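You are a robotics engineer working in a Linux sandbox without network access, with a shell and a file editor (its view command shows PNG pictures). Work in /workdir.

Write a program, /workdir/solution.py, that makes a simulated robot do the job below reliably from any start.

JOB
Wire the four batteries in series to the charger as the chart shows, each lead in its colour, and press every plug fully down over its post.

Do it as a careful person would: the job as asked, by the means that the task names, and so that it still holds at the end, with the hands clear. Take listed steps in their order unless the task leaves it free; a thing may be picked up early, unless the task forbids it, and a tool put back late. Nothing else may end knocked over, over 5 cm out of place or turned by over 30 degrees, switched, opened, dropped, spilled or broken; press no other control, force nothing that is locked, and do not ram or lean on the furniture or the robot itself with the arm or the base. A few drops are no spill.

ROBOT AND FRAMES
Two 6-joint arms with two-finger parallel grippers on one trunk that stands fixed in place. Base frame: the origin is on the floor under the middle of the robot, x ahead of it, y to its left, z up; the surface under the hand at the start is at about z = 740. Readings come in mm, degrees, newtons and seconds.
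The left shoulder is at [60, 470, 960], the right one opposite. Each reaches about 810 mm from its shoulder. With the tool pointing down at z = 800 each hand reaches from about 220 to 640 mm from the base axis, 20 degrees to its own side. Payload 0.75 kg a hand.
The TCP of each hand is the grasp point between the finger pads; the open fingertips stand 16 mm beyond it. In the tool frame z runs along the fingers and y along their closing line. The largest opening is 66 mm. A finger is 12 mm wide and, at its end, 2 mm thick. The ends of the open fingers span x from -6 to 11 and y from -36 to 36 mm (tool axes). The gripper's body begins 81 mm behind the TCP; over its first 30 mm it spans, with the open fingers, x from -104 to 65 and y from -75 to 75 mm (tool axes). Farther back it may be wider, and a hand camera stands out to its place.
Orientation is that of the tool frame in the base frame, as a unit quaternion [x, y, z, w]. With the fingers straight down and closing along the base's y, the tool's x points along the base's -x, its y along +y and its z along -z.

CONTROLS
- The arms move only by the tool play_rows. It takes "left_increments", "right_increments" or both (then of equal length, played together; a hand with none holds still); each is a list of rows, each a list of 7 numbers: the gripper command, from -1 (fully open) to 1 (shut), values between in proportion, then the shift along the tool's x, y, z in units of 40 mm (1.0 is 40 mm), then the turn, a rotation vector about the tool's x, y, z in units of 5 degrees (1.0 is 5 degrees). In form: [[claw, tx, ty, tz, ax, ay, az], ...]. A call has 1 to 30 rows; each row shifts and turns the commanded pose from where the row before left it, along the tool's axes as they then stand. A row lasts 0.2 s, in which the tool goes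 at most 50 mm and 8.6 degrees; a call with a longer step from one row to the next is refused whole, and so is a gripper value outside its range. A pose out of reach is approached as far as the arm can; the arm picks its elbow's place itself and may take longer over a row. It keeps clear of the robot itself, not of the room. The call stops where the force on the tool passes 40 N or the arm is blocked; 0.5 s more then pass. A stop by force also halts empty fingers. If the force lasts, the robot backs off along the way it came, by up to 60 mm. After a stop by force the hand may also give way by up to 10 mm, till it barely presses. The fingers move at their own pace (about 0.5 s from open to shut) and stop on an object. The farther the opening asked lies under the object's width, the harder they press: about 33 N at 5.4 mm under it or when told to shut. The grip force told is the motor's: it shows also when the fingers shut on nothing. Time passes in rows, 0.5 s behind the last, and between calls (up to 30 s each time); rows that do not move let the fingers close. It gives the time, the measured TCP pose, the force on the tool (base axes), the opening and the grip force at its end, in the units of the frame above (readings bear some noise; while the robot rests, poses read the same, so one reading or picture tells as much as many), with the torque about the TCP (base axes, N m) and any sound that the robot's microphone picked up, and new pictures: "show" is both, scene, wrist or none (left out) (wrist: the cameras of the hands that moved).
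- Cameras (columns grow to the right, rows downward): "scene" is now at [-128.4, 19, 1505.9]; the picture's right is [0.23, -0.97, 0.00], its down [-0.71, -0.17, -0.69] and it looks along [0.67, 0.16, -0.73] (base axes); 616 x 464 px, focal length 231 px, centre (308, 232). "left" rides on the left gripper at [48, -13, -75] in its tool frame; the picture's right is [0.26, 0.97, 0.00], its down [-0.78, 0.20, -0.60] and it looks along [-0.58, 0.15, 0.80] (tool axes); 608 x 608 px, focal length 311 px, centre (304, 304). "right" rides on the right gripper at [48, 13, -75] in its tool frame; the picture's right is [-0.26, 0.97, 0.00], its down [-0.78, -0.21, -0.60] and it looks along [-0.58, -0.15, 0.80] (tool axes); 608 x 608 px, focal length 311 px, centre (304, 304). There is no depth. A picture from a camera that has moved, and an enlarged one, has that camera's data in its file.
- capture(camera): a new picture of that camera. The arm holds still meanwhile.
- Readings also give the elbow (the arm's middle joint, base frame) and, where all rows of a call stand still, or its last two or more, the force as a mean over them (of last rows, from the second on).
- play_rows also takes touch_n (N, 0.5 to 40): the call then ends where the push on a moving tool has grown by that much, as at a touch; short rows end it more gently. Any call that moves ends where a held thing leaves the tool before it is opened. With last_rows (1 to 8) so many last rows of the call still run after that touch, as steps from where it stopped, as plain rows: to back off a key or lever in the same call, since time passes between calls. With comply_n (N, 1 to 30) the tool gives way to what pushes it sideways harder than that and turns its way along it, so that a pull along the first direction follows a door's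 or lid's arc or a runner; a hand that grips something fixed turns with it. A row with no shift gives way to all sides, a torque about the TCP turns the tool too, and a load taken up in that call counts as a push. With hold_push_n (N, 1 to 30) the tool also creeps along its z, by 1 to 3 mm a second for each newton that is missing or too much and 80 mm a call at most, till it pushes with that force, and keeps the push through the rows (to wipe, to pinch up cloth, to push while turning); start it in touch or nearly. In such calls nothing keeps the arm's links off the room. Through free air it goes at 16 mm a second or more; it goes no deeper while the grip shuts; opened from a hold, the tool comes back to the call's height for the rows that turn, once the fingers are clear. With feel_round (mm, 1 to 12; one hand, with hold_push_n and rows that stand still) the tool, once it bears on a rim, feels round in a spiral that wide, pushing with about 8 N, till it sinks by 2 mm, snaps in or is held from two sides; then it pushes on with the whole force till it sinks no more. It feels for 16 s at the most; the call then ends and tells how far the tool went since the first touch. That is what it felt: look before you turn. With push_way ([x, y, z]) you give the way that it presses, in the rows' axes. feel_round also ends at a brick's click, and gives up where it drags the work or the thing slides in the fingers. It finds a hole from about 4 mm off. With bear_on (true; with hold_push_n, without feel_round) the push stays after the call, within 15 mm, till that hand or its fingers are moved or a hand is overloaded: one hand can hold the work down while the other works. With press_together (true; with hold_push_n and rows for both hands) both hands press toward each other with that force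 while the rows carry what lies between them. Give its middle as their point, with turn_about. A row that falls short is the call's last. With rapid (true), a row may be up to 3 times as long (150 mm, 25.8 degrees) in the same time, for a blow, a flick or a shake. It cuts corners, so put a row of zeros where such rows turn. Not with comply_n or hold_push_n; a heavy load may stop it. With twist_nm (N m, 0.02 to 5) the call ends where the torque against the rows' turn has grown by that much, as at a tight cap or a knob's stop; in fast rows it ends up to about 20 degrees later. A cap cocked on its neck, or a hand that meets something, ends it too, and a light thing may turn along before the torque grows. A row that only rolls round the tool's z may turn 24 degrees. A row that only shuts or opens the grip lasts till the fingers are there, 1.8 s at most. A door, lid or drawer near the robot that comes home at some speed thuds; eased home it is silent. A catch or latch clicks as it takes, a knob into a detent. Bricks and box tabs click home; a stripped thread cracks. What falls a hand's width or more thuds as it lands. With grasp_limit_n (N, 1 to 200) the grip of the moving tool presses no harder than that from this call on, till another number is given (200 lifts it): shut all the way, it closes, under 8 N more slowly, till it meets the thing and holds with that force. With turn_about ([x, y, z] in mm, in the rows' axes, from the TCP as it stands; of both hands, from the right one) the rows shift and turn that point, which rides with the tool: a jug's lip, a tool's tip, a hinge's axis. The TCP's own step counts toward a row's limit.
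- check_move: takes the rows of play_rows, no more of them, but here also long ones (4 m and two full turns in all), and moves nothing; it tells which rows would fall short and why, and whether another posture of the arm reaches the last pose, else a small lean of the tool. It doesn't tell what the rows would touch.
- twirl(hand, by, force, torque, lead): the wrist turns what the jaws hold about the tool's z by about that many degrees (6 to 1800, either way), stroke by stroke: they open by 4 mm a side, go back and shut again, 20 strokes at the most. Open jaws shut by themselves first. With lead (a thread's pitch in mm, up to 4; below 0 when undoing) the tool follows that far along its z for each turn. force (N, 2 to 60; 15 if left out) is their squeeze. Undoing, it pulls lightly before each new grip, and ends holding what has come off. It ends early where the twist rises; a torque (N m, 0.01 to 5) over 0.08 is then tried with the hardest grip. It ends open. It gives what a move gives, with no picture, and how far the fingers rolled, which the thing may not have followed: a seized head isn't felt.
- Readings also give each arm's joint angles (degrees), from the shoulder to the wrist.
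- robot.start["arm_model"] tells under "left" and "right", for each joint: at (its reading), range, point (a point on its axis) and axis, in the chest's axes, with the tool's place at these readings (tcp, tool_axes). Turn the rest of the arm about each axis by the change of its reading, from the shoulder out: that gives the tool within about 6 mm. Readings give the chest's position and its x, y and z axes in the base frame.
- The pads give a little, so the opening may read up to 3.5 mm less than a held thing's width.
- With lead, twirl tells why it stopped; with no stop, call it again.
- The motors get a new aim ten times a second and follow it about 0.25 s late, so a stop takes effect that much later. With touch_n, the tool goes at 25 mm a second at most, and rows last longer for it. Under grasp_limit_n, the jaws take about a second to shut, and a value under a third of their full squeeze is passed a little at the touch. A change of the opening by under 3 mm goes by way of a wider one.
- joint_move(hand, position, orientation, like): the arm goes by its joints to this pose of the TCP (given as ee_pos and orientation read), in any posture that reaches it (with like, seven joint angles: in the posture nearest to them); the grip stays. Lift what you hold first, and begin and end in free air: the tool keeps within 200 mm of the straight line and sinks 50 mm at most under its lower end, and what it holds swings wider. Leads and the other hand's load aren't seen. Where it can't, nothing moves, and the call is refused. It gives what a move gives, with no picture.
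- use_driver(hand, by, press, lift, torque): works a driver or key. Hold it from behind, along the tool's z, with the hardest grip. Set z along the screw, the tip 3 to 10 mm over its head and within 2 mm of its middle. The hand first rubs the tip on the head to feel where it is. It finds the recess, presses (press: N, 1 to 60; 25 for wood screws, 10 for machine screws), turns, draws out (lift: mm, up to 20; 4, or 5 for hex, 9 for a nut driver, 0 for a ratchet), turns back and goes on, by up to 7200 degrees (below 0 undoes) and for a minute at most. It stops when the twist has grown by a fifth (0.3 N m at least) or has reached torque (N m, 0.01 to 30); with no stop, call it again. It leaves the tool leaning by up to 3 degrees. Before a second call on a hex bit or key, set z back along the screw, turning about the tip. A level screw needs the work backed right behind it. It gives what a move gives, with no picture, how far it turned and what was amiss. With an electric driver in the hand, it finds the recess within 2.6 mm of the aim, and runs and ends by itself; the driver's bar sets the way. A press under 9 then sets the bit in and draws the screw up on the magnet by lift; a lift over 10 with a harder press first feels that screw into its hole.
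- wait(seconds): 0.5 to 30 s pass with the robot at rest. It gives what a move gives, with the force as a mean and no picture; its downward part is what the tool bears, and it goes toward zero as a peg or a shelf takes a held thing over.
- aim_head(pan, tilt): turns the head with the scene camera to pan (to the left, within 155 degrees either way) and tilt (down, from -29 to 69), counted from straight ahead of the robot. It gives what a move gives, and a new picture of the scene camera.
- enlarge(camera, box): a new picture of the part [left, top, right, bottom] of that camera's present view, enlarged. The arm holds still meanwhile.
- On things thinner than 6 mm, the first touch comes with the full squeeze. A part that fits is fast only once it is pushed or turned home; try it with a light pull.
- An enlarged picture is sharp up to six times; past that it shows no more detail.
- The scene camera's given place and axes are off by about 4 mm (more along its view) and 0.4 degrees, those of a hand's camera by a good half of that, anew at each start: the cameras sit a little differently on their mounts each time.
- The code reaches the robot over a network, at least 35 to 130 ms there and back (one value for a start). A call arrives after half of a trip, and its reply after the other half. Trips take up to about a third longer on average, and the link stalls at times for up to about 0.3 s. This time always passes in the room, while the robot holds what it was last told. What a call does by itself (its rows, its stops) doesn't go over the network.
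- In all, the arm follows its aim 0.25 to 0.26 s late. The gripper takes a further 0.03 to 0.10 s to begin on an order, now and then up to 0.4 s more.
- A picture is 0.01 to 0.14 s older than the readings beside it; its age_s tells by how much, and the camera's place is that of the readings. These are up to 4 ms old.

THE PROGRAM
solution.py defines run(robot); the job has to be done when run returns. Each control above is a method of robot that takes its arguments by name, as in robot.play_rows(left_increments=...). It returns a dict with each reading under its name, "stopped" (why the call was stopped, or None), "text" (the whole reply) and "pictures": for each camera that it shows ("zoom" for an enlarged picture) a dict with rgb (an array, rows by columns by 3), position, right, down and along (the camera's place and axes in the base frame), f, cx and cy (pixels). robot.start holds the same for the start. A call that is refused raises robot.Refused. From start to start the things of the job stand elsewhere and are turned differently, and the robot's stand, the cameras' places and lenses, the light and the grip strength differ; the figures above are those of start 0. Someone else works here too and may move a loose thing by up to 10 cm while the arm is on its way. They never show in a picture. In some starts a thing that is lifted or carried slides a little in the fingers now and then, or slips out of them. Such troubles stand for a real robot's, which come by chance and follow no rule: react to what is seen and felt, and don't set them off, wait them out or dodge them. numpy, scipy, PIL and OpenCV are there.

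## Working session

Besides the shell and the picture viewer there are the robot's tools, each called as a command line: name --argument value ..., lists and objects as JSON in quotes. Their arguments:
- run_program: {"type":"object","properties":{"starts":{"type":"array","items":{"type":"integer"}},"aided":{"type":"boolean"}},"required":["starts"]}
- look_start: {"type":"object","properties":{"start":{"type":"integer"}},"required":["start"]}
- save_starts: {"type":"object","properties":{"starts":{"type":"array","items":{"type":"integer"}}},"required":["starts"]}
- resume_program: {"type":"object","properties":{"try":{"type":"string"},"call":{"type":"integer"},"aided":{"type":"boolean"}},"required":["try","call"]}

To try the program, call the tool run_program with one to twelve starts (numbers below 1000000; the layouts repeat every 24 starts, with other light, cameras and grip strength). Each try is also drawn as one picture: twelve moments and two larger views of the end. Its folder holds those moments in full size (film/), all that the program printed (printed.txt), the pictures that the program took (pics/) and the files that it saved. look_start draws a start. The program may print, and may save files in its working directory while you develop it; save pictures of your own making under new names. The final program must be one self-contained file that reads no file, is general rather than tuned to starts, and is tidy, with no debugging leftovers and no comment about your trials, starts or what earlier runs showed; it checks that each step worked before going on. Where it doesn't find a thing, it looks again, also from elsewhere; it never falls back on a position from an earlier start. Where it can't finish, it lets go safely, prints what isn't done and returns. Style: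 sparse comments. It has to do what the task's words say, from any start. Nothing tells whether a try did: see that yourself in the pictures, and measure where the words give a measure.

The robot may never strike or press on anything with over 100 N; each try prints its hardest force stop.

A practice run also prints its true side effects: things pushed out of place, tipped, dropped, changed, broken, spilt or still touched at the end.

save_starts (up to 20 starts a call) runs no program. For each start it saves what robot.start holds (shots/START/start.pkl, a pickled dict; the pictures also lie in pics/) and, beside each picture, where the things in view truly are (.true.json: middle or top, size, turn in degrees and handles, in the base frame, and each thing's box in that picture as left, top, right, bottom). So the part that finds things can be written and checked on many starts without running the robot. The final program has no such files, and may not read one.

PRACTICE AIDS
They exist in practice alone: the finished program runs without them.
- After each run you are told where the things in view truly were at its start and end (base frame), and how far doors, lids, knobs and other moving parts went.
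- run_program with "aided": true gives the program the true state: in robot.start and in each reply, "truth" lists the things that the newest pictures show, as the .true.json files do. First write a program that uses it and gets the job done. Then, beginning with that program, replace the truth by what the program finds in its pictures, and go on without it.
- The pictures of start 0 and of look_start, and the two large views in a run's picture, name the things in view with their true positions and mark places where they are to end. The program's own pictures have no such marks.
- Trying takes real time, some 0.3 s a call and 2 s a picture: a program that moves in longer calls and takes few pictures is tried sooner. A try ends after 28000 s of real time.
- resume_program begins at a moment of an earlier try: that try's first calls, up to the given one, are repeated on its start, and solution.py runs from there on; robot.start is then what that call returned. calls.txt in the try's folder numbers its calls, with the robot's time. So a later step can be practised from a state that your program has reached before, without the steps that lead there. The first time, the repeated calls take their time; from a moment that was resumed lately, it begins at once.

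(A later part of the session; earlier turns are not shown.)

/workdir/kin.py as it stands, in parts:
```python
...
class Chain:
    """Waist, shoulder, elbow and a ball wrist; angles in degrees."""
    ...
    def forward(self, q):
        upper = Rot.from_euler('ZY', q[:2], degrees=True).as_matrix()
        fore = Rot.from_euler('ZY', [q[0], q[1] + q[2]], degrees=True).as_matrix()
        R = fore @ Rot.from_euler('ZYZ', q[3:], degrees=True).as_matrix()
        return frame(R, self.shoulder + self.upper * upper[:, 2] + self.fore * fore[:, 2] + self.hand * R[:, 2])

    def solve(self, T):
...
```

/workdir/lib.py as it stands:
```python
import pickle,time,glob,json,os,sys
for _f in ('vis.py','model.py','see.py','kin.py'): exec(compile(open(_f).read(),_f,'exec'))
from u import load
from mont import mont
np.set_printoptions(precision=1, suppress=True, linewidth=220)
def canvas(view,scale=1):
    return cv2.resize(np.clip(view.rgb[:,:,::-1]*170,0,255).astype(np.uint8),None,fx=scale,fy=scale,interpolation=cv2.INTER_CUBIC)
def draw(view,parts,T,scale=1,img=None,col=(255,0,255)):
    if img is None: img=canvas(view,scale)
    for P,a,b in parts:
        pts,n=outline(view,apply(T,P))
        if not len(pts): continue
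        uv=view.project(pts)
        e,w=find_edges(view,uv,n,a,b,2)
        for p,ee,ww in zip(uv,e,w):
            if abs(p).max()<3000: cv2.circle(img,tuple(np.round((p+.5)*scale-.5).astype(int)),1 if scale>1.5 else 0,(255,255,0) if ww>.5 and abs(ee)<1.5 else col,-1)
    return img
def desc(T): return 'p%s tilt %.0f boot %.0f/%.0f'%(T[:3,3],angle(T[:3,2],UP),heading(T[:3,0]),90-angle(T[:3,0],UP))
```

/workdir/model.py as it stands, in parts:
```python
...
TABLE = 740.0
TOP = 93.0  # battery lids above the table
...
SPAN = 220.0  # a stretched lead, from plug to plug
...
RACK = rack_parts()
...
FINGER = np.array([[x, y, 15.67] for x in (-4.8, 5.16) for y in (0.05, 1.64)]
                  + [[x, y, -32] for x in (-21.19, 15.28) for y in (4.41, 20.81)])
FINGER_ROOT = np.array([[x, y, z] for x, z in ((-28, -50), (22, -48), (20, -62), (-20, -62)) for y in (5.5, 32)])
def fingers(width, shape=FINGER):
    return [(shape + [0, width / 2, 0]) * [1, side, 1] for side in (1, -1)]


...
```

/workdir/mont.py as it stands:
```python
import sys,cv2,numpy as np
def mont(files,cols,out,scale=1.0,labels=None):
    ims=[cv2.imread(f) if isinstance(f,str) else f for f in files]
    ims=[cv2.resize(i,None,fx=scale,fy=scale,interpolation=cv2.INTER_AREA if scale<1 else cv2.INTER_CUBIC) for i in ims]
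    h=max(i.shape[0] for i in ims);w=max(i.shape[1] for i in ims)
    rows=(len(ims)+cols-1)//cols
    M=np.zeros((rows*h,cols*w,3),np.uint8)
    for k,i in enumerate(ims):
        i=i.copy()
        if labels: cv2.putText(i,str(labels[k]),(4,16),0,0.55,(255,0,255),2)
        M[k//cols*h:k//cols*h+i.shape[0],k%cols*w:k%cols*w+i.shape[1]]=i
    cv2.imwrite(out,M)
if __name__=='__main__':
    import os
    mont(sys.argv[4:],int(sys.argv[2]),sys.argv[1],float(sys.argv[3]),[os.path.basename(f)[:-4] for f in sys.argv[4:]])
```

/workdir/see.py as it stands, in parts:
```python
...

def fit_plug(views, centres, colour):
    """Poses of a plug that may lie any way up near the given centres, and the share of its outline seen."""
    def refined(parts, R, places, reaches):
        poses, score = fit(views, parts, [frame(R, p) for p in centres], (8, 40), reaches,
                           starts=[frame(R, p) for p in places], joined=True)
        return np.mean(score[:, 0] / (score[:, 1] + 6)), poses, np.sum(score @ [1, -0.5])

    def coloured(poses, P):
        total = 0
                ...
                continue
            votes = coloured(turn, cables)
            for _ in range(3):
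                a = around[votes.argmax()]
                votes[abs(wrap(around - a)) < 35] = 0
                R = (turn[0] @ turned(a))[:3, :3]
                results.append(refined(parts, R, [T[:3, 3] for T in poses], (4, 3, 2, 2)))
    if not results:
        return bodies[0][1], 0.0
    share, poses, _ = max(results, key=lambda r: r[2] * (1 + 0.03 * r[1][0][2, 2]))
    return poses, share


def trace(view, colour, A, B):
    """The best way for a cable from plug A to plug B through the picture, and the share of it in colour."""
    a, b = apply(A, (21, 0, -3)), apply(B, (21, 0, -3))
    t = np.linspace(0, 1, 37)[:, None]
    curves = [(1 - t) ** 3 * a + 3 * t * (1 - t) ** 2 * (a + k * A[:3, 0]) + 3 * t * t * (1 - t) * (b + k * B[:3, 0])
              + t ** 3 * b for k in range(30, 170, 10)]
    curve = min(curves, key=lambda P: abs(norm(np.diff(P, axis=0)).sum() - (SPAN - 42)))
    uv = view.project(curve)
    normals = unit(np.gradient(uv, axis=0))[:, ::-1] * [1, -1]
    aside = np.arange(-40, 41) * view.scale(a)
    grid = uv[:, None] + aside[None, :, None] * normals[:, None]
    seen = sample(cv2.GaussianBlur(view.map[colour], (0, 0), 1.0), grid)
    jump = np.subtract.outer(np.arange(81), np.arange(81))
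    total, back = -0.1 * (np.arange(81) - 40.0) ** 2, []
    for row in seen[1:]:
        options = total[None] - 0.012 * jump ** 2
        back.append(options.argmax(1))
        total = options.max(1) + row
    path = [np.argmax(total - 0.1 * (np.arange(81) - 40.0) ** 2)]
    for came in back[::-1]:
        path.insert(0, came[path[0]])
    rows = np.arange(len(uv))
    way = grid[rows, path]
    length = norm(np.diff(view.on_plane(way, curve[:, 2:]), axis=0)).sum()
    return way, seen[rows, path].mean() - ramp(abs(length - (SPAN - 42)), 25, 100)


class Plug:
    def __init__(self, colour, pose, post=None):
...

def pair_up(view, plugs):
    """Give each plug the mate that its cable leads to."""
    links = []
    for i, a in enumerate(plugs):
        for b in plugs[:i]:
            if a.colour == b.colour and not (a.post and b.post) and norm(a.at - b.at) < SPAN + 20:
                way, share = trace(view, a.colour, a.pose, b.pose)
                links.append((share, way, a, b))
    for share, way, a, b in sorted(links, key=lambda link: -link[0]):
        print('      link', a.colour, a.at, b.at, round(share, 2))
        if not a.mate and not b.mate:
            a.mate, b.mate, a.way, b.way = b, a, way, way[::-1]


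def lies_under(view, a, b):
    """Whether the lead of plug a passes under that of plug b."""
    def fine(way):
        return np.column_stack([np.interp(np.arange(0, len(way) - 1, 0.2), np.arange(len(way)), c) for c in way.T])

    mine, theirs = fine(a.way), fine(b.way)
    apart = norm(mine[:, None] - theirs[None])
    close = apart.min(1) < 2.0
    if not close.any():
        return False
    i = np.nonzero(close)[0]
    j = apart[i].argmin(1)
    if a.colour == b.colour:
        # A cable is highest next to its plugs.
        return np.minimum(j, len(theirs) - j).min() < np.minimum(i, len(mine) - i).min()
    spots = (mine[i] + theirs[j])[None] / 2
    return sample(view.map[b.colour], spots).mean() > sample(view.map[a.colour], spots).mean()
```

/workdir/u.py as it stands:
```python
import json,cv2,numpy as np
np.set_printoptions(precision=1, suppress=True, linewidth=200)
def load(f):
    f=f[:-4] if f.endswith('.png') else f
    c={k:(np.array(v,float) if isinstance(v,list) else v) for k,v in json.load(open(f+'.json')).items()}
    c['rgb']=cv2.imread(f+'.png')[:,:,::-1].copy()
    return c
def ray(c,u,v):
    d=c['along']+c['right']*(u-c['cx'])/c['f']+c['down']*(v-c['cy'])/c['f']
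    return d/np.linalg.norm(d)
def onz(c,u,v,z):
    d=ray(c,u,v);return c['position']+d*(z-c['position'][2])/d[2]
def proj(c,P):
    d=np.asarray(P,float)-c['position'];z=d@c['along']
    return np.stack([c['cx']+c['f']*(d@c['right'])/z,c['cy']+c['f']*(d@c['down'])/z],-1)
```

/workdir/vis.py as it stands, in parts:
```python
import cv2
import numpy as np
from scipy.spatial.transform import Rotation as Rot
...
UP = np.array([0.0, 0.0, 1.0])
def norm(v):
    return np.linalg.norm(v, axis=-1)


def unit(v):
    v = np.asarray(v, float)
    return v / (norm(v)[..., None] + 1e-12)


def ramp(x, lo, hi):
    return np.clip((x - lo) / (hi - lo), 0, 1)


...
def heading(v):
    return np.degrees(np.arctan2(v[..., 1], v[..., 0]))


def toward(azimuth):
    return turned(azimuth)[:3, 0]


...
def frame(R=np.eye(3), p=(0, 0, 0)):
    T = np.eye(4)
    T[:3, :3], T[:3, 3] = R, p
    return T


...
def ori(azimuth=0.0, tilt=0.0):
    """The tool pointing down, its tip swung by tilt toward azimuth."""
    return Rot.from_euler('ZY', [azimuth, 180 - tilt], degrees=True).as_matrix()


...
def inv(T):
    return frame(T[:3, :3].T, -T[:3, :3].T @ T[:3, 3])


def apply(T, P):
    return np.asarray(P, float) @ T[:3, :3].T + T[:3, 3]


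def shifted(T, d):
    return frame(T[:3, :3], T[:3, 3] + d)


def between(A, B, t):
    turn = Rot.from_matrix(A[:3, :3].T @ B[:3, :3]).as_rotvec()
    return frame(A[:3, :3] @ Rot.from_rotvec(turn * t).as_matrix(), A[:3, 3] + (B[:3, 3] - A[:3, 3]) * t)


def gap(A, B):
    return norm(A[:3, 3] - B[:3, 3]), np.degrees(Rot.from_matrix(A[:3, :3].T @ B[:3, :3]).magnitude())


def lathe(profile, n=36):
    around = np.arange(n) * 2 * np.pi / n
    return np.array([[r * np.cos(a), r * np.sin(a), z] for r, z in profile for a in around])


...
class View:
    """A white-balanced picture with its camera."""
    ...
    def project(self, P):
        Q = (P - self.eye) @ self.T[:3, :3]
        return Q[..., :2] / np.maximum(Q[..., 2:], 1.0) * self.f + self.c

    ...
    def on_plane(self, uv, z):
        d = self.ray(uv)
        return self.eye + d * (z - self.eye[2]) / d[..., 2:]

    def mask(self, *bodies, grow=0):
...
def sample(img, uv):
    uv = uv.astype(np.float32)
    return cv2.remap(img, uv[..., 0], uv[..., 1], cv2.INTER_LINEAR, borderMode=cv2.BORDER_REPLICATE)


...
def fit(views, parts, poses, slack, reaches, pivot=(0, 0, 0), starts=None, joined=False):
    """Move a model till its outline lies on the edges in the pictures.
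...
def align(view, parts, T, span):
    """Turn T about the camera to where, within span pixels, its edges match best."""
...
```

```bash
cd /workdir && python3 - <<'E'
s=open('see.py').read()
s=s.replace('''def fit_plug(''','''def blotchiness(view, T):
    """Near 0 where the shading is even along the plug's side and over its end, as it should be."""
    eye = apply(inv(T), view.eye)
    sides = heading(eye) + np.arange(-60, 61, 12)
    lines = [np.linspace((0, 0, -13), (0, 0, 13), 14) + 11 * toward(a) for a in sides]
    if abs(eye[2]) > 15 + 0.15 * norm(eye):
        lines += [lathe([(r, np.copysign(15, eye[2]))], 14) for r in (8.8, 8, 7.2)]
    uv = view.project(apply(T, np.array(lines)))
    light = np.where(sample(view.hidden, uv) == 0, sample(view.rgb, uv).sum(-1), np.nan)
    light = light[np.isfinite(light).sum(1) > 4]
    if not len(light):
        return 1.0
    spread = np.nanmean(abs(light - np.nanmedian(light))) + 0.01
    return np.nanmean(abs(light - np.nanmedian(light, 1)[:, None])) / spread


def fit_plug(''')
s=s.replace('''    share, poses, _ = max(results, key=lambda r: r[2] * (1 + 0.03 * r[1][0][2, 2]))
''','''    def merit(result):
        _, poses, edges = result
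        uneven = np.mean([blotchiness(view, T) for view, T in zip(views, poses)])
        if DEBUG: print('        %.2f %.1f %.2f' % (_, edges, uneven), desc(poses[0]))
        return edges * (1 - 0.4 * uneven + 0.04 * poses[0][2, 2])

    share, poses, _ = max(results, key=merit)
''').replace("        return bodies[0][1], 0.0\n","        return bodies[0][1], 0.0\n\n")
open('see.py','w').write(s)
E
echo "DEBUG=os.environ.get('D')" >> lib.py
D=1 python3 t4.py 'runs/013_start38' | grep -v link | tail -42 | cut -c1-90;  python3 t4.py 'runs/013_start*' | grep -v 'tilt [0-9] ' | grep -v time
```

```text
        0.71 11.7 0.53 p[ 396.2 -256.5  753.1] tilt 73 boot 156/-73
        0.65 9.3 0.56 p[ 396.2 -256.4  753.1] tilt 74 boot -81/64
        0.77 14.7 0.44 p[421.1  41.2 754.1] tilt 69 boot -93/-20
        0.73 11.9 0.44 p[421.3  41.2 753.9] tilt 69 boot 144/-63
        0.64 8.8 0.43 p[421.   41.2 754.2] tilt 70 boot 13/70
        0.79 15.9 0.43 p[421.1  41.1 754.7] tilt 110 boot -88/-9
        0.71 10.7 0.44 p[421.6  41.2 754. ] tilt 110 boot 39/66
        0.66 9.2 0.44 p[421.6  41.2 754. ] tilt 110 boot -155/-69
        0.78 15.6 0.36 p[421.1  41.2 754.1] tilt 3 boot -94/-0
        0.70 10.5 0.36 p[421.4  41.3 753.7] tilt 3 boot -3/3
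        0.72 11.4 0.36 p[421.3  41.2 753.9] tilt 3 boot 28/2
   yellow 0.79 p[ 396.7 -176.8  755.6] tilt 3 boot 81/-0 err [7.2 1.7 0.6] -3
   yellow 0.79 p[333.6  40.9 755.2] tilt 1 boot 71/0 err [7.  1.2 0.2] -2
   yellow 0.78 p[ 394.6 -255.7  755.4] tilt 2 boot 105/-1 err [6.4 1.6 0.4] -1
   yellow 0.78 p[332.8 -45.2 755.3] tilt 2 boot -73/1 err [7.  1.5 0.3] 1
   yellow 0.78 p[420.2  41.1 755.5] tilt 3 boot -94/-0 err [6.7 0.7 0.5] 2
   yellow 0.77 p[398.4 250.5 755.6] tilt 3 boot -105/-1 err [7.1 0.2 0.6] 2
  time 1.1
        0.77 15.0 0.58 p[ 457.4 -167.7  753.8] tilt 3 boot -81/1
        0.73 12.1 0.60 p[ 457.7 -167.7  753.5] tilt 2 boot -25/2
        0.73 11.8 0.60 p[ 457.8 -167.8  753.3] tilt 2 boot 1/2
        0.77 15.4 0.63 p[ 457.4 -167.6  754.3] tilt 105 boot -100/24
        0.72 11.3 0.63 p[ 457.6 -167.7  754.1] tilt 104 boot 4/75
        0.71 11.5 0.62 p[ 458.  -167.7  753.5] tilt 105 boot -143/-66
        0.79 15.5 0.58 p[ 457.5 -167.6  753.6] tilt 75 boot -103/13
        0.70 10.8 0.60 p[ 457.4 -167.6  753.7] tilt 75 boot 137/-74
        0.71 10.6 0.58 p[ 457.3 -167.6  753.9] tilt 75 boot -131/-57
        0.79 15.0 0.71 p[ 493.8 -383.8  754.4] tilt 85 boot 63/-48
        0.76 13.9 0.70 p[ 493.5 -383.7  754.7] tilt 85 boot 81/-77
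        0.71 11.6 0.71 p[ 493.6 -383.8  754.6] tilt 85 boot -1/84
        0.79 15.3 0.75 p[ 493.6 -383.7  755.1] tilt 96 boot 62/-39
        0.75 13.4 0.73 p[ 493.8 -384.   754.7] tilt 96 boot 32/77
        0.70 11.0 0.75 p[ 494.1 -384.   754.5] tilt 95 boot 164/-84
        0.73 12.0 0.69 p[ 494.  -384.1  754.2] tilt 4 boot -56/3
        0.79 15.6 0.68 p[ 493.6 -383.7  754.8] tilt 5 boot 96/-3
        0.70 10.8 0.68 p[ 494.  -384.   754.2] tilt 4 boot 154/-4
        0.57 6.0 0.85 p[ 494.3 -384.2  754.1] tilt 29 boot 109/24
        0.50 2.8 0.85 p[ 493.8 -384.   754.6] tilt 30 boot 166/28
        0.50 3.2 0.84 p[ 494.1 -384.3  754.2] tilt 30 boot -41/-30
   black 0.79 p[ 492.7 -383.2  755.8] tilt 5 boot 96/-3 err [5.9 2.2 0.8] -4
   black 0.77 p[ 456.1 -167.3  755.5] tilt 3 boot -81/1 err [6.9 1.3 0.5] -1
  time 0.4
runs/013_start26 rack [553.7  -2.2 737.9] [0.5 0.  0.1] 0.24516844749450684
      link yellow [305.7  37.4 755.2] [330.  255.6 755.3] 0.94
      link yellow [387.  158.2 755.4] [434.9 -55.9 755.4] 0.91
      link yellow [371.7  40.  755.3] [ 370.  -179.4  755.3] 0.91
      link red [431.7 156.7 755.5] [443.4 375.7 755.5] 0.88
      link black [ 504.4 -423.   755.9] [ 377.9 -244.6  755.4] 0.8
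      link yellow [387.  158.2 755.4] [330.  255.6 755.3] 0.71
      link yellow [434.9 -55.9 755.4] [305.7  37.4 755.2] 0.63
      link yellow [371.7  40.  755.3] [305.7  37.4 755.2] 0.4
      link yellow [ 370.  -179.4  755.3] [434.9 -55.9 755.4] 0.23
      link yellow [371.7  40.  755.3] [330.  255.6 755.3] 0.12
      link yellow [ 370.  -179.4  755.3] [305.7  37.4 755.2] 0.02
      link yellow [387.  158.2 755.4] [371.7  40.  755.3] 0.0
      link yellow [387.  158.2 755.4] [305.7  37.4 755.2] -0.13
      link yellow [371.7  40.  755.3] [434.9 -55.9 755.4] -0.15
runs/013_start29 rack [553.8 -14.4 741.7] [-0.  -0.  -0.2] 0.27174854278564453
      link yellow [386.5  45.5 755.4] [381.2 135.6 755.4] 0.94
      link yellow [386.5  45.5 755.4] [338.  259.5 755.4] 0.94
      link yellow [383.9 -72.8 755.3] [ 339.9 -288.1  755.4] 0.94
      link yellow [427.9 -78.8 755.5] [381.2 135.6 755.4] 0.93
      link red [473.7 407.2 755.7] [410.  197.5 755.4] 0.9
      link yellow [381.2 135.6 755.4] [338.  259.5 755.4] 0.85
      link yellow [386.5  45.5 755.4] [383.9 -72.8 755.3] 0.84
      link yellow [386.5  45.5 755.4] [427.9 -78.8 755.5] 0.83
      link yellow [427.9 -78.8 755.5] [383.9 -72.8 755.3] 0.76
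      link black [ 321.3 -160.3  755.3] [ 329.1 -379.   755.5] 0.75
      link yellow [383.9 -72.8 755.3] [381.2 135.6 755.4] 0.41
      link yellow [427.9 -78.8 755.5] [ 339.9 -288.1  755.4] 0.36
runs/013_start31 rack [546.3  -5.5 733.7] [-0.1  0.2  0.3] 0.24689674377441406
      link yellow [365.4 225.5 755.2] [309.8  13.  755. ] 0.98
      link yellow [419.1 109.7 755.2] [ 409.8 -109.5  755.2] 0.97
      link yellow [396.7   9.1 755. ] [ 337.7 -202.6  755.1] 0.97
      link red [362.7 110.5 755. ] [395.5 327.5 755.1] 0.78
      link yellow [365.4 225.5 755.2] [419.1 109.7 755.2] 0.63
      link yellow [309.8  13.  755. ] [ 409.8 -109.5  755.2] 0.63
      link black [316.7 -56.5 755.1] [ 363.3 -271.   755.3] 0.52
      link yellow [ 337.7 -202.6  755.1] [ 409.8 -109.5  755.2] 0.51
      link yellow [396.7   9.1 755. ] [309.8  13.  755. ] 0.43
      link yellow [ 337.7 -202.6  755.1] [309.8  13.  755. ] 0.31
      link yellow [396.7   9.1 755. ] [419.1 109.7 755.2] 0.29
      link yellow [396.7   9.1 755. ] [ 409.8 -109.5  755.2] 0.29
      link yellow [396.7   9.1 755. ] [365.4 225.5 755.2] 0.01
      link yellow [419.1 109.7 755.2] [309.8  13.  755. ] -0.15
    black [316.7 -56.5 755.1] under yellow [396.7   9.1 755. ]
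runs/013_start38 rack [553.2  -8.9 750.8] [ 0.4 -0.4 -0.1] 0.25162315368652344
      link yellow [398.4 250.5 755.6] [333.6  40.9 755.2] 0.95
      link yellow [332.8 -45.2 755.3] [ 394.6 -255.7  755.4] 0.95
      link yellow [420.2  41.1 755.5] [ 396.7 -176.8  755.6] 0.93
      link yellow [ 394.6 -255.7  755.4] [ 396.7 -176.8  755.6] 0.89
      link black [ 456.1 -167.3  755.5] [ 492.7 -383.2  755.8] 0.84
      link yellow [332.8 -45.2 755.3] [333.6  40.9 755.2] 0.69
      link red [443.9 144.5 755.4] [364.  348.8 755.5] 0.56
      link yellow [420.2  41.1 755.5] [333.6  40.9 755.2] 0.44
      link yellow [332.8 -45.2 755.3] [ 396.7 -176.8  755.6] 0.27
      link yellow [420.2  41.1 755.5] [332.8 -45.2 755.3] 0.22
      link yellow [398.4 250.5 755.6] [420.2  41.1 755.5] 0.11
      link yellow [333.6  40.9 755.2] [ 396.7 -176.8  755.6] 0.08
runs/013_start43 rack [552.  -11.2 745.7] [-0.2 -0.5  0.2] 0.23689532279968262
      link yellow [ 364.9 -164.7  755.1] [ 496.2 -340.   755.6] 0.95
      link yellow [405.6 113.  755.2] [ 422.  -105.9  755.2] 0.94
      link black [ 427.2 -228.9  755.3] [ 456.3 -446.3  755.5] 0.87
      link red [328.8  87.4 755.1] [368.2 303.1 755.5] 0.83
      link yellow [366.9 211.4 755.8] [405.6 113.  755.2] 0.76
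      link yellow [ 364.9 -164.7  755.1] [ 422.  -105.9  755.2] 0.7
      link yellow [366.9 211.4 755.8] [317.4  -2.3 755. ] 0.67
      link yellow [ 364.9 -164.7  755.1] [317.4  -2.3 755. ] 0.37
      link yellow [317.4  -2.3 755. ] [ 422.  -105.9  755.2] 0.1
      link yellow [405.6 113.  755.2] [317.4  -2.3 755. ] 0.04
    yellow [ 364.9 -164.7  755.1] under black [ 427.2 -228.9  755.3]
    yellow [366.9 211.4 755.8] under red [368.2 303.1 755.5]
runs/013_start47 rack [552.3  -5.7 740.9] [ 0.4  0.  -0. ] 0.235884428024292
   red 0.78 p[413.3 189.5 754.5] tilt 75 boot 104/17 err [-2.   3.9 -0.5] 24
      link yellow [ 373.8 -155.7  755.1] [ 486.  -343.9  755.6] 0.96
      link yellow [442.5 139.  755.3] [425.2 -79.8 755.2] 0.94
      link red [413.3 189.5 754.5] [452.3 405.  755.4] 0.94
      link yellow [483.  318.4 755.5] [364.4 134.1 755.2] 0.91
      link black [383.3 -94.7 755.1] [ 348.2 -311.5  755.3] 0.78
      link yellow [ 373.8 -155.7  755.1] [425.2 -79.8 755.2] 0.69
      link yellow [442.5 139.  755.3] [364.4 134.1 755.2] 0.54
      link yellow [483.  318.4 755.5] [442.5 139.  755.3] 0.47
      link yellow [364.4 134.1 755.2] [425.2 -79.8 755.2] 0.11
    yellow [483.  318.4 755.5] under red [452.3 405.  755.4]
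```

```bash
cd /workdir && python3 - <<'E'
s=open('see.py').read()
s=s.replace("return edges * (1 - 0.4 * uneven + 0.04 * poses[0][2, 2])","return edges * (1 - 0.4 * uneven + 0.03 * poses[0][2, 2] + 0.06 * (poses[0][2, 2] > 0.98))")
s=s.replace('''    length = norm(np.diff(view.on_plane(way, curve[:, 2:]), axis=0)).sum()
    return way, seen[rows, path].mean() - ramp(abs(length - (SPAN - 42)), 25, 100)
''','''    length = norm(np.diff(view.on_plane(way, curve[:, 2:]), axis=0)).sum()
    steps = np.diff(curve, axis=0)
    bend = np.max(norm(np.diff(unit(steps), axis=0)) / norm(steps[1:]))
    return way, seen[rows, path].mean() - ramp(abs(length - (SPAN - 42)), 25, 100) - 0.4 * ramp(bend, 0.08, 0.3)
''')
a=s.index('def pair_up');b=s.index('def lies_under')
s=s[:a]+'''def pair_up(view, plugs):
    """Give each plug the mate that its cable leads to."""
    links = {(a, b): trace(view, a.colour, a.pose, b.pose) for a, b in combinations(plugs, 2)
             if a.colour == b.colour and not (a.post and b.post) and norm(a.at - b.at) < SPAN + 20}

    def best(rest):
        if len(rest) < 2:
            return 0, []
        options = [best(rest[1:])]
        for b in rest[1:]:
            if (rest[0], b) in links:
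                total, pairs = best([p for p in rest[1:] if p is not b])
                options.append((total + links[rest[0], b][1] + 1.5, pairs + [(rest[0], b)]))
        return max(options, key=lambda option: option[0])

    for a, b in best(plugs)[1]:
        a.mate, b.mate = b, a
        a.way, b.way = links[a, b][0], links[a, b][0][::-1]
        if DEBUG: print('      link', a.colour, a.at, b.at, round(links[a, b][1], 2))


'''+s[b:]
open('see.py','w').write(s)
s=open('vis.py').read()
s=s.replace("import cv2\n","from itertools import combinations\n\nimport cv2\n",1)
open('vis.py','w').write(s)
E
python3 t4.py 'runs/013_start*' | grep -v 'tilt [0-9] ' | grep -v time; python3 -c "
import cv2;i=cv2.imread('/workdir/viz/a.png');h=i.shape[0]//6
import numpy as np
cv2.imwrite('/workdir/viz/a.png',np.vstack([i[k*h+(60 if k==1 else 220):(k+1)*h-10] for k in (1,2,3,4,5)]))"
```

```text
runs/013_start26 rack [553.7  -2.2 737.9] [0.5 0.  0.1] 0.2654104232788086
runs/013_start29 rack [553.8 -14.4 741.7] [-0.  -0.  -0.2] 0.24315667152404785
runs/013_start31 rack [546.3  -5.5 733.7] [-0.1  0.2  0.3] 0.24704313278198242
    black [316.7 -56.5 755.1] under yellow [396.7   9.1 755. ]
runs/013_start38 rack [553.2  -8.9 750.8] [ 0.4 -0.4 -0.1] 0.24740219116210938
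runs/013_start43 rack [552.  -11.2 745.7] [-0.2 -0.5  0.2] 0.2641005516052246
    yellow [ 364.9 -164.7  755.1] under black [ 427.2 -228.9  755.3]
    yellow [366.9 211.4 755.8] under red [368.2 303.1 755.5]
runs/013_start47 rack [552.3  -5.7 740.9] [ 0.4  0.  -0. ] 0.2430894374847412
   red 0.78 p[413.3 189.5 754.5] tilt 75 boot 104/17 err [-2.   3.9 -0.5] 24
    yellow [483.  318.4 755.5] under red [452.3 405.  755.4]
```

View /workdir/viz/a.png

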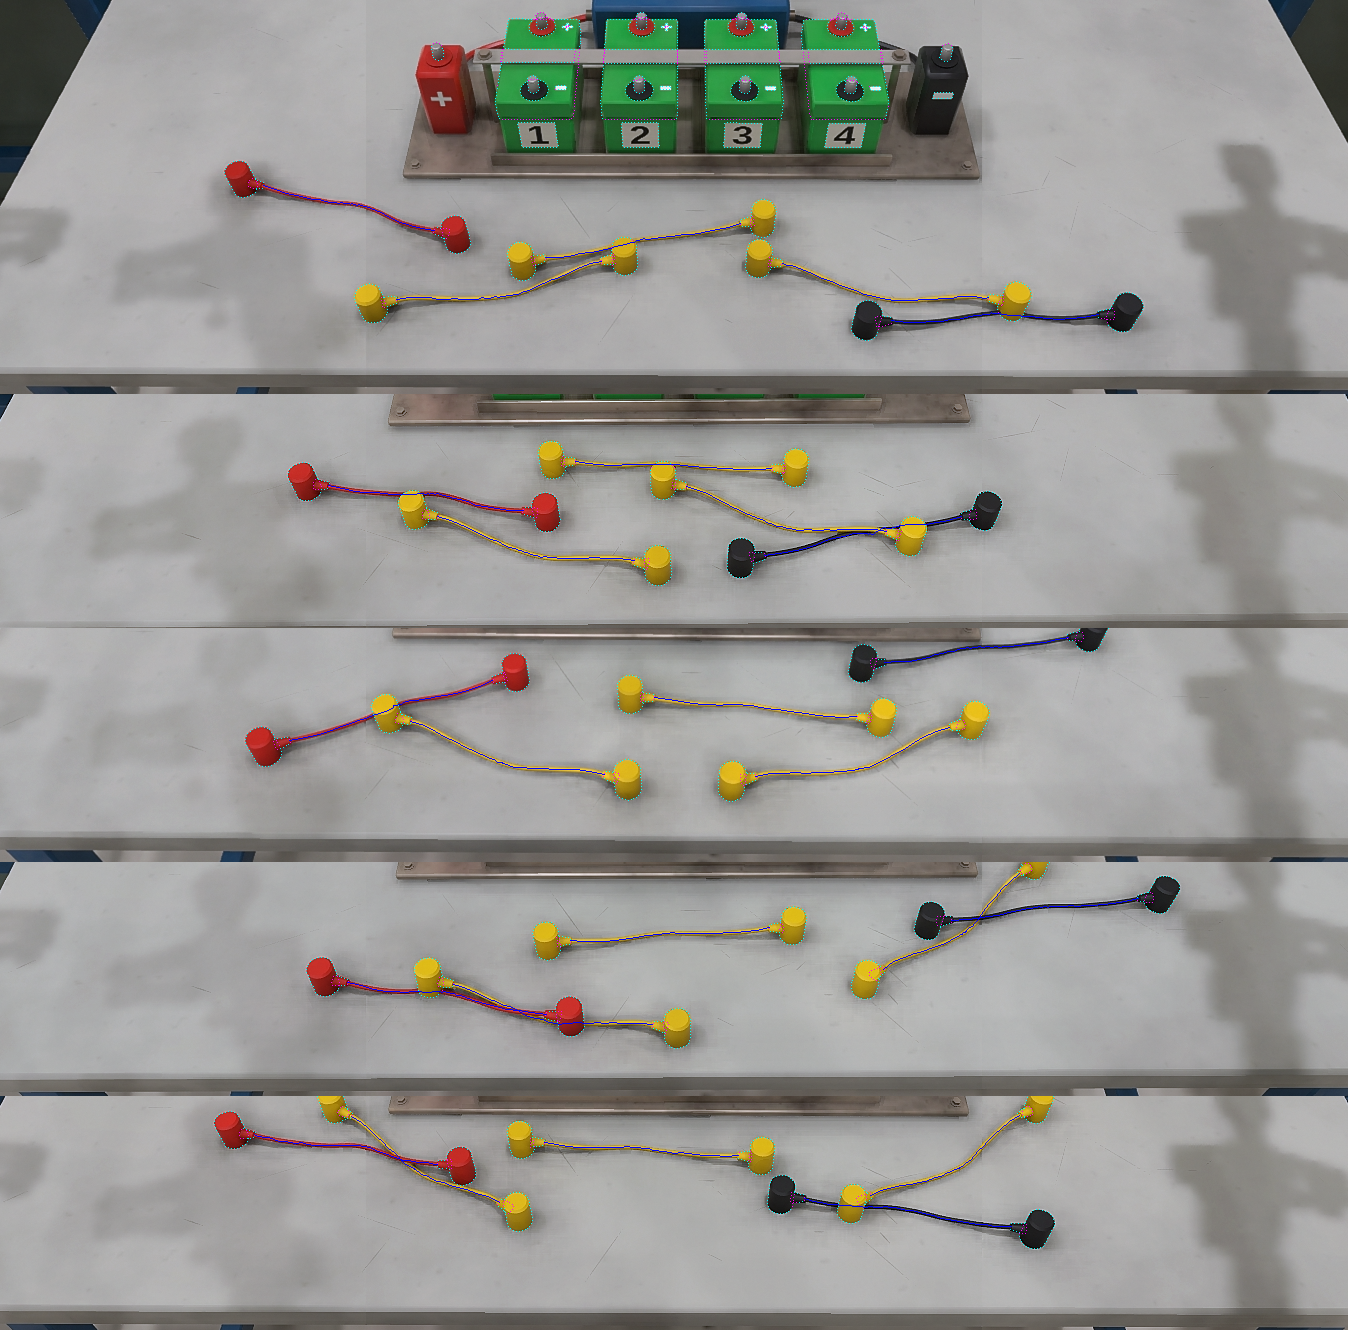

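```bash
cd /workdir && cat > arm.py <<'E'

class Retry(Exception):
    """A step did not work out: let go, look again and plan anew."""


class Arm:
    """One arm. Goals are poses of its fingers in the world as the head camera sees it."""

    def __init__(self, robot, side):
        self.robot, self.side, self.reply = robot, side, robot.start
        chest = frame(np.array(self.reply['chest axes']).T, self.reply['chest position'])
        self.chain = Chain(self.reply['arm_model'][side], chest)
        self.rest = frame(ori(), (380, 560 if side == 'left' else -560, 1010))
        self.command = self.reading
        self.claw = -1.0
        self.world = np.eye(4)  # from the arm's readings to the world
        self.tips = frame(p=(2.8, 0, 0.9))  # the fingers as the hand's camera sees them, in the tool's frame
        self.camera = inv(self.reading) @ View(self.reply['pictures'][side]).T
        # How far each joint trails its command when falling and when rising; learnt on the way.
        self.lag = np.array([[-0.15, -1.3, -0.35, -0.3, -0.4, -0.1], [0.15, 0.4, 0.5, 0.3, 0.2, 0.1]])
        self.held = None  # the pose of a plug in the fingers

    @property
    def reading(self):
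        return frame(Rot.from_quat(self.reply[self.side + '_orientation']).as_matrix(), self.reply[self.side + '_ee_pos'])

    @property
    def hand(self):
        return self.world @ self.reading @ self.tips

    @property
    def width(self):
        return self.reply[self.side + '_width']

    @property
    def push(self):
        return self.reply[self.side + '_ft_force'][2]

    def tool(self, hands):
        return inv(self.world) @ hands @ inv(self.tips)

    def joints(self, hands):
        return self.chain.solve(self.tool(hands))

    def margin(self, hands):
        return self.chain.margin(self.tool(hands))

    def play(self, poses, show=None):
        rows, last = [], self.command
        for T in poses:
            shift, turn = gap(last, T)
            n = int(max(shift / 45, turn / 8)) + 1
            for S in [between(last, T, (i + 1) / n) for i in range(n)]:
                D = inv(last) @ S
                row = [self.claw, *D[:3, 3] / 40, *Rot.from_matrix(D[:3, :3]).as_rotvec(degrees=True) / 5]
                rows.append([float(x) for x in row])
                last = S
        self.command = last
        for i in range(0, len(rows), 30):
            extra = {'show': show} if show else {}
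            self.reply = self.robot.play_rows(**{self.side + '_increments': rows[i:i + 30]}, **extra)
            if self.reply['stopped']:
                self.command = self.reading
                raise Retry(f"the {self.side} arm stopped: {self.reply['stopped']}")
        if self.held is not None and self.width < 12:
            raise Retry('the plug slipped out of the fingers')

    def move(self, *goals, step=20.0):
        """Straight lines through the goals, with each joint led by as much as its friction holds it back."""
        last = self.reading
        q = begin = mark = self.chain.solve(last)
        lead = self.chain.solve(self.command) - q
        poses, run = [], np.zeros(6)
        for goal in self.tool(np.array(goals)):
            shift, turn = gap(last, goal)
            n = int(max(shift / step, turn / 6.5)) + 1
            for i in range(n):
                q = self.chain.solve(between(last, goal, (i + 1) / n))
                d = q - mark
                want = np.where(d > 0, self.lag[1], self.lag[0])
                if shift < 8 and len(goals) == 1:
                    want = np.where(d > 0, np.maximum(want, lead), np.minimum(want, lead))
                lead = lead + (want - lead) * ramp(abs(d), 0.03, 0.15)
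                run = np.where(abs(d) > 0.1, np.where(d * run > 0, run + d, d), run)
                mark = np.where(abs(d) > 0.1, q, mark)
                poses.append(self.chain.forward(q + lead))
            last = goal
        self.play(poses + poses[-1:])
        now = self.chain.solve(self.reading)
        for j in np.nonzero((abs(run) > 2) | (abs(run) > 0.3) & ((now - begin) * run > 0.1))[0]:
            way = int(run[j] > 0)
            self.lag[way, j] += 0.5 * np.clip(q[j] + lead[j] - now[j] - self.lag[way, j], -1, 1)

    def nudge(self, d, rows=2):
        """Shift the command alone, to press or pull."""
        d = self.world[:3, :3].T @ d
        self.play([shifted(self.command, d * (i + 1) / rows) for i in range(rows)])

    def sweep(self, start, goal, track=None):
        """Poses from start to goal, turning as the joints would so that none runs into its limit."""
        q0, q1 = self.joints(start), self.joints(goal)
        n = int(max(abs(q1 - q0).max() / 5.5, gap(start, goal)[0] / 35)) + 2
        poses = []
        for t in np.arange(1, n + 1) / n:
            T = self.world @ self.chain.forward(q0 + (q1 - q0) * t) @ self.tips
            poses.append(frame(T[:3, :3], track(t) if track else between(start, goal, t)[:3, 3]))
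        return poses

    def within_reach(self, T):
        """T, drawn toward the shoulder as far as need be."""
        back = unit((apply(self.world, self.chain.shoulder) - T[:3, 3]) * [1, 1, 0])
        tries = np.array([shifted(T, back * d) for d in range(0, 200, 10)])
        return tries[np.argmax(self.margin(tries) > 1)]

    def travel(self, goal):
        """Up, across above everything on the bench, and down to the goal."""
        start, end = (self.within_reach(shifted(T, UP * max(TABLE + 215 - T[2, 3], 0))) for T in (self.hand, goal))
        low = gap(self.hand, goal)
        if low[0] < 45 and low[1] < 25:
            self.move(goal)
        else:
            self.move(start, *self.sweep(start, end), goal, step=40)

    def park(self):
        if gap(self.hand, self.rest)[0] > 50:
            self.travel(self.rest)

    def grip(self, claw):
        self.claw = claw
        self.play([self.command] * 4)

    def view(self, picture):
        view = View(picture)
        view.T = self.world @ view.T
        shapes = fingers(self.width) + fingers(self.width, np.vstack([FINGER[4:], FINGER_ROOT]))
        view.hidden = view.mask(*(apply(self.hand, P) for P in shapes), grow=2)
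        return view

    def look(self):
        self.play([self.command], show='wrist')
        return self.view(self.reply['pictures'][self.side])

    def find_fingers(self, picture):
        view = View(picture)
        view.T = self.camera
        parts = [(P, 'black', None) for P in fingers(self.width)]
        (tips,), score = fit([view], parts, [self.tips], (3, 0.2), (12, 8, 5, 3, 2), view.eye,
                             [align(view, parts, self.tips, 35)])
        if DEBUG: print('   tips', self.side, tips[:3, 3], score)
        if score[0, 0] < 0.3 * score[0, 1]:
            return False
        self.tips = tips
        return True

    def find_rack(self, view, rack, span, pivot=(0, 0, TOP)):
        """Correct the arm's idea of the world by where the rack is seen."""
        start = align(view, RACK, rack, span) if span else rack
        (seen,), score = fit([view], RACK, [rack], (10, 2.5), (14, 10, 8, 5, 3, 2, 2), pivot, [start])
        if DEBUG: print('   rack', self.side, apply(seen, pivot) - apply(rack, pivot), Rot.from_matrix(seen[:3, :3] @ rack[:3, :3].T).as_rotvec(degrees=True), score)
        if score[0, 0] < 60:
            return False
        self.world = rack @ inv(seen) @ self.world
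        view.T = rack @ inv(seen) @ view.T
        return True

E
sed -i "s/'see.py','kin.py')/'see.py','kin.py','arm.py')/" lib.py
cat > t5.py <<'E'
exec(open('lib.py').read())
class R: pass
ims=[]
for s in range(24):
    r=R();r.start=pickle.load(open(f'shots/{s}/start.pkl','rb'))
    v=View(r.start['pictures']['scene'])
    rack=frame(p=(553,-7,740))
    print(s,end='')
    for side in ('left','right'):
        A=Arm(r,side);pic=r.start['pictures'][side]
        A.find_fingers(pic);v=A.view(pic);A.find_rack(v,rack,45)
        if s%6==0:
            img=draw(v,RACK,rack);v.hidden[:]=0;ims.append(draw(v,[(P,'black',None) for P in fingers(A.width)],A.hand,1,img))
mont(ims,4,'viz/a.png',0.6)
E
D=1 python3 t5.py | paste - - - - | sed 's/  */ /g;s/tips//g;s/rack//g;s/left//g;s/right//g'
```

```text
0   [-0.8 0.1 0.9] [[243.2 397. ]]	   [ 7.6 -9.1 7.4] [-1.9 -0.6 1.2] [[299.3 444. ]]	   [-0.5 -0.3 4.5] [[230.1 385. ]]	   [22. -5.2 8.7] [ 1.4 -2.4 -3.6] [[279.3 417. ]]
1   [ 6.9 -0.7 3.2] [[184.3 394. ]]	   [-12.8 -12.5 1.6] [-2.7 1.3 1.3] [[328.4 493. ]]	   [3.3 2. 2.4] [[250.6 388. ]]	   [-8.2 25.2 2.8] [-0.6 -1.7 6.5] [[373.3 539. ]]
2   [ 4.1 1.5 -1.2] [[260.5 407. ]]	   [-7.2 -8.5 4. ] [-3.8 2.5 2.1] [[257. 405.]]	   [-0.7 0.8 3.4] [[236.2 383. ]]	   [17.3 -7.8 2.1] [-3.6 -3.5 1.1] [[394. 578.]]
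3   [ 3.3 -1.1 -0.7] [[262.5 402. ]]	   [ 0. -11.3 5.7] [-2.1 -0.1 0.4] [[388.1 566. ]]	   [ 3.8 -1.6 -0.9] [[256.7 410. ]]	   [ 0.9 -5.6 1.2] [0.1 0.2 0.4] [[244.6 377. ]]
4   [ 4.1 0.6 -1.4] [[259.6 406. ]]	   [ 7.8 -6.5 10.2] [ 0.4 -2.5 -0.5] [[307.3 457. ]]	   [2.4 1.9 0.5] [[262.3 391. ]]	   [ -6.8 -4.5 -10.4] [0.1 2.9 0.4] [[391.7 560. ]]
5   [-1.8 -1.1 4. ] [[240.7 378. ]]	   [ 5.5 -0.6 -4.4] [-1.5 1. 2.2] [[381. 566.]]	   [ 1.6 -1.1 2.5] [[247.3 399. ]]	   [ 12.9 -13.8 -1.1] [-0.4 -0.7 -2.6] [[273.3 410. ]]
6   [ 5. -0.9 0.3] [[257.8 403. ]]	   [-13.7 -16.4 -6.7] [ 1.9 0.9 -6.5] [[355.2 519. ]]	   [ 2.4 1.2 -1.3] [[243.1 392. ]]	   [12.6 -0.7 13. ] [-0. -2.6 -1. ] [[359.8 563. ]]
7   [ 0.5 -2.5 5.5] [[241.5 381. ]]	   [ -0.6 -8.6 -10.3] [ 2. -0.2 -3.2] [[340.1 499. ]]	   [ 2.8 -2.7 2.8] [[249.6 403. ]]	   [-12.9 -1.4 -8.8] [0.7 2.4 1.2] [[220.9 337. ]]
8   [ 1.4 -1.7 -2. ] [[253.9 389. ]]	   [ -1.4 -16.6 11.5] [-4.2 1.2 2.1] [[285.7 442. ]]	   [ 1.5 -2.1 1.8] [[250.5 405. ]]	   [-3.7 4.5 0.2] [ 0.2 -0. 2.2] [[227.3 355. ]]
9   [-0.8 -0.8 -0.1] [[252.9 396. ]]	   [ 13.6 -12.5 15. ] [-1.4 -2.2 0.5] [[234.7 359. ]]	   [ 3. -1.3 0.6] [[244.3 409. ]]	   [ 7.8 -3.7 5.2] [ 0.5 -0.8 -1.1] [[211. 298.]]
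10   [0.9 1.3 0.7] [[262.9 402. ]]	   [21.8 -8.1 17.9] [ 1.1 -4.4 -0.9] [[346. 520.]]	   [ 2.8 -0.2 -0.7] [[236.4 399. ]]	   [ 13.9 -16.8 -0.6] [-1.5 -0.8 -1.9] [[229.5 350. ]]
11   [4.8 0.2 1.1] [[258.2 401. ]]	   [ -3.4 7.9 -10.7] [ 1.2 1.4 -0.2] [[311. 459.]]	   [3.1 1.3 0.2] [[242.9 392. ]]	   [-20.4 -0.6 -12.3] [1.3 4.4 0.4] [[310.9 455. ]]
12   [ 4.1 -0.7 -2.2] [[270.4 409. ]]	   [ 7.1 -2.3 7.4] [ 0.4 -1.6 0.8] [[392. 571.]]	   [3.1 0.1 0.2] [[250.2 400. ]]	   [-3.5 4.1 1.6] [ 2.2 1.1 -1. ] [[286.6 418. ]]
13   [5. 1.1 0. ] [[268.1 416. ]]	   [ 3.7 -4.1 3.7] [ 0.9 -1.7 -0.7] [[365.4 538. ]]	   [ 1.8 -0.1 4.3] [[220.6 395. ]]	   [-16.9 -3.1 -15.7] [0.5 4.8 0.9] [[249.1 381. ]]
14   [ 4.7 0.7 -1.8] [[255.6 409. ]]	   [-15.8 24.6 -23.2] [-0.9 7.1 4.4] [[295.4 461. ]]	   [ 1.4 -0. 1.5] [[242.2 396. ]]	   [ 3.4 -4.1 0. ] [ 0.9 0.5 -1.1] [[294.7 450. ]]
15   [-0.2 -1.5 3.1] [[244.1 391. ]]	   [ 9.6 -4.6 3.9] [-1.6 -0.6 1.9] [[314.7 456. ]]	   [ 4.5 -1.1 1.1] [[259.3 411. ]]	   [ 4.5 -16.5 -0.2] [ 1. 0.9 -3.6] [[352.9 537. ]]
16   [ 7.2 1.7 -2. ] [[268.7 410. ]]	   [-10.2 1.2 -9.2] [ 1. 2.3 -1.3] [[290. 451.]]	   [2.7 2.3 1.8] [[254.9 387. ]]	   [ 7.9 -15.2 -2. ] [-0.1 -0.2 -2.7] [[366.4 546. ]]
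17   [ 4.5 -2.1 -1.4] [[266.7 394. ]]	   [15.8 4.4 10.3] [ 0.8 -2.5 2.1] [[324.9 503. ]]	   [ 3.7 -0.3 4.7] [[244.4 401. ]]	   [ 17.6 -15.9 0.5] [-3.3 -3.3 0. ] [[330.1 486. ]]
18   [ 1.5 -1.2 2.6] [[231.4 394. ]]	   [ -7.4 2.6 -12.1] [-0.6 3.2 0.6] [[305.2 451. ]]	   [ 3. 1.5 -1.9] [[264. 396.]]	   [12.4 13.8 20.9] [-0.3 -5.6 1.6] [[399.5 571. ]]
19   [ 5.3 -0.4 -0.4] [[256.8 400. ]]	   [ -6.5 -11.7 0.8] [-0.1 -0. -2.1] [[290.4 439. ]]	   [ 2.1 -0.4 6.7] [[234.3 384. ]]	   [ 1.9 -14.2 -10.4] [-0.1 1.2 -1.9] [[373.1 538. ]]
20   [ 0.4 1. -2.9] [[267. 404.]]	   [ 5.1 -2.7 4. ] [-1. -0.1 1.5] [[326.2 517. ]]	   [ 3.1 -0.5 -0.3] [[259.7 401. ]]	   [-6.1 -1.4 -3.7] [-0.1 1. 1.4] [[255.8 389. ]]
21   [ 6.1 -0.6 1.1] [[260.3 400. ]]	   [ 4.6 -16.8 13.9] [-1.5 -2.6 0. ] [[226.3 349. ]]	   [ 3.7 -0.9 1.1] [[260.6 405. ]]	   [-9. 8.8 -4.3] [0.7 1.5 1.8] [[293.1 494. ]]
22   [-0.8 -0.3 3.3] [[250.2 387. ]]	   [14.3 -0.3 3.4] [ 1.1 -2.3 0.3] [[339.8 501. ]]	   [ 4.5 -1.5 1.9] [[250.6 406. ]]	   [-0.4 1.2 6.9] [ 3.1 0.9 -2.6] [[237.4 367. ]]
23   [ 5.6 -1.1 2.2] [[251.3 398. ]]	   [ 7.9 6.5 -2.2] [ 2.2 -1.4 0.5] [[345.8 543. ]]	   [2.9 1.2 1.5] [[251.9 394. ]]	   [8.2 1.6 6.6] [ 0.5 -1.6 -0.3] [[321.5 484. ]]
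```

View /workdir/viz/a.png

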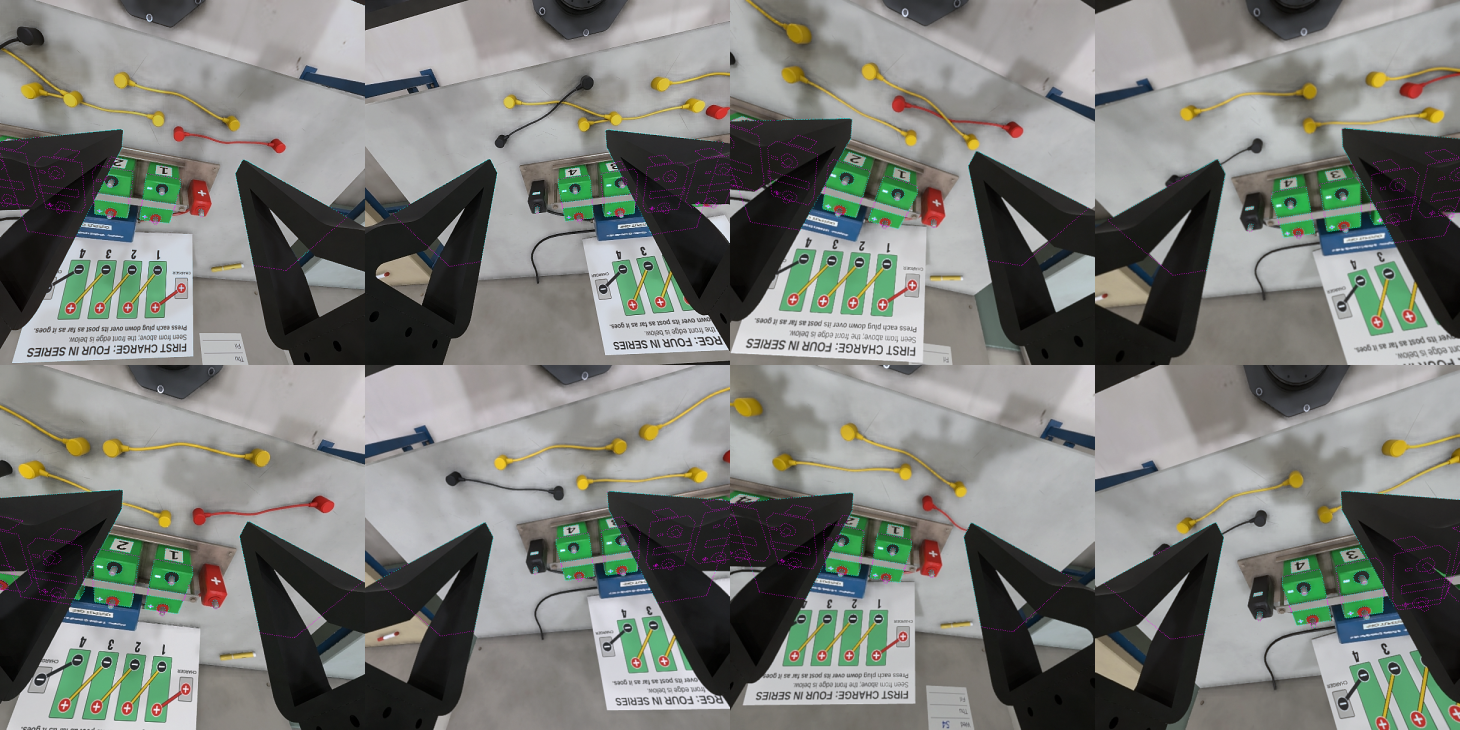

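```bash
cd /workdir && cat > t5.py <<'E'
exec(open('lib.py').read())
class R: pass
out=[]
for s in range(24):
    r=R();r.start=pickle.load(open(f'shots/{s}/start.pkl','rb'))
    rack=frame(p=(553,-7,740))
    for side in ('left','right'):
        A=Arm(r,side);pic=r.start['pictures'][side]
        v=A.view(pic);A.find_rack(v,rack,45)
        E=A.world@A.reading
        out.append([*[apply(E,[0,0,z])-apply(A.reading,[0,0,z]) for z in (50,0,-50,-100,-200)],Rot.from_matrix(A.world[:3,:3]).as_rotvec(degrees=True)])
out=np.array(out);print(out.mean(0));print(out.std(0))
E
python3 t5.py; sed -n 1,200p ba3.py | head -30
```

```text
[[-1.6  3.6  0.5]
 [-1.5  3.5  0.4]
 [-1.5  3.4  0.4]
 [-1.4  3.3  0.3]
 [-1.3  3.   0.2]
 [ 0.1  0.1 -0. ]]
[[4.5 5.3 2.6]
 [3.3 4.8 2.6]
 [3.3 4.6 2.6]
 [4.3 4.9 2.6]
 [7.8 6.3 2.6]
 [1.6 2.4 2.2]]
from u import load
from dbg import *
from mont import mont
import glob,pickle
from scipy.optimize import least_squares
np.set_printoptions(precision=2, suppress=True, linewidth=200)
G=dict(zt=90.,dx=42.,rc=12.45,hc=1.6,rp=4.95,hp=16.2,fp=2.5,yc=235.,zc=90.3,bx0=-8,bx1=8.,bz0=0.,bz=3.,mx=-38.,my=-23.7,ma=2.3,mb=4.8,lx=-55.,lw=17.,lz0=-62.7,lz1=-28.,px=42.,py=-23.7,pa=5.2,pb=1.2,ldx=56.5,ldy=34.5,ldb=2.,ldh=15.,kw=20.,kc=4.,kx=-20.,kz=-25.,ka=9.,kb=3.)
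def cbox(a,b,z0,z1,c):
    return np.vstack([box(-a+c,a-c,-b+c,b-c,z0,z1),box(-a,a,-b+c,b-c,z0+c,z1-c),box(-a+c,a-c,-b,b,z0+c,z1-c)])
def model(g):
    parts=[];zt=g['zt']
    post=lathe([(g['rp'],g['hc']),(g['rp'],g['hp']-g['fp']),(g['rp']-.3*g['fp'],g['hp']-.3*g['fp']),(g['rp']-g['fp'],g['hp'])],24)
    col=lathe([(g['rc'],0),(g['rc'],g['hc'])])
    for y in (142.5,47.5,-47.5,-142.5):
        for x,c in ((-g['dx'],'black'),(g['dx'],'red')):
            parts.append((col+[x,y,zt],c,'green'))
            parts.append((post+[x,y,zt],'grey',None))
        parts.append((box(-g['ma'],g['ma'],-g['mb'],g['mb'],0,0)+[g['mx'],y+g['my'],zt],'grey','green'))
        parts.append((box(-g['pa'],g['pa'],-g['pb'],g['pb'],0,0)+[g['px'],y+g['py'],zt],'grey','green'))
        parts.append((box(-g['pb'],g['pb'],-g['pa'],g['pa'],0,0)+[g['px'],y+g['py'],zt],'grey','green'))
        parts.append((box(g['lx'],g['lx'],-g['lw'],g['lw'],g['lz0'],g['lz1'])+[0,y,zt],'grey','green'))
        parts.append((box(g['bx0'],g['bx1'],-34,34,g['bz0'],g['bz'])+[0,y,zt],'grey','green'))
        parts.append((cbox(g['ldx'],g['ldy'],-g['ldh'],0,g['ldb'])+[0,y,zt],'green',None))
    for s,c in ((1,'red'),(-1,'black')):
        parts.append((post+[0,s*g['yc'],g['zc']],'grey',None))
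        parts.append((cbox(g['kw'],g['kw'],-86,0,g['kc'])+[0,s*g['yc'],g['zc']],c,None))
    parts.append((box(g['kx'],g['kx'],-g['ka'],g['ka'],-g['kb'],g['kb'])+[0,-g['yc'],g['zc']+g['kz']],'grey','black'))
    return parts
def coarse(v,T,parts):
    sc=np.zeros((161,161),np.float32)
```

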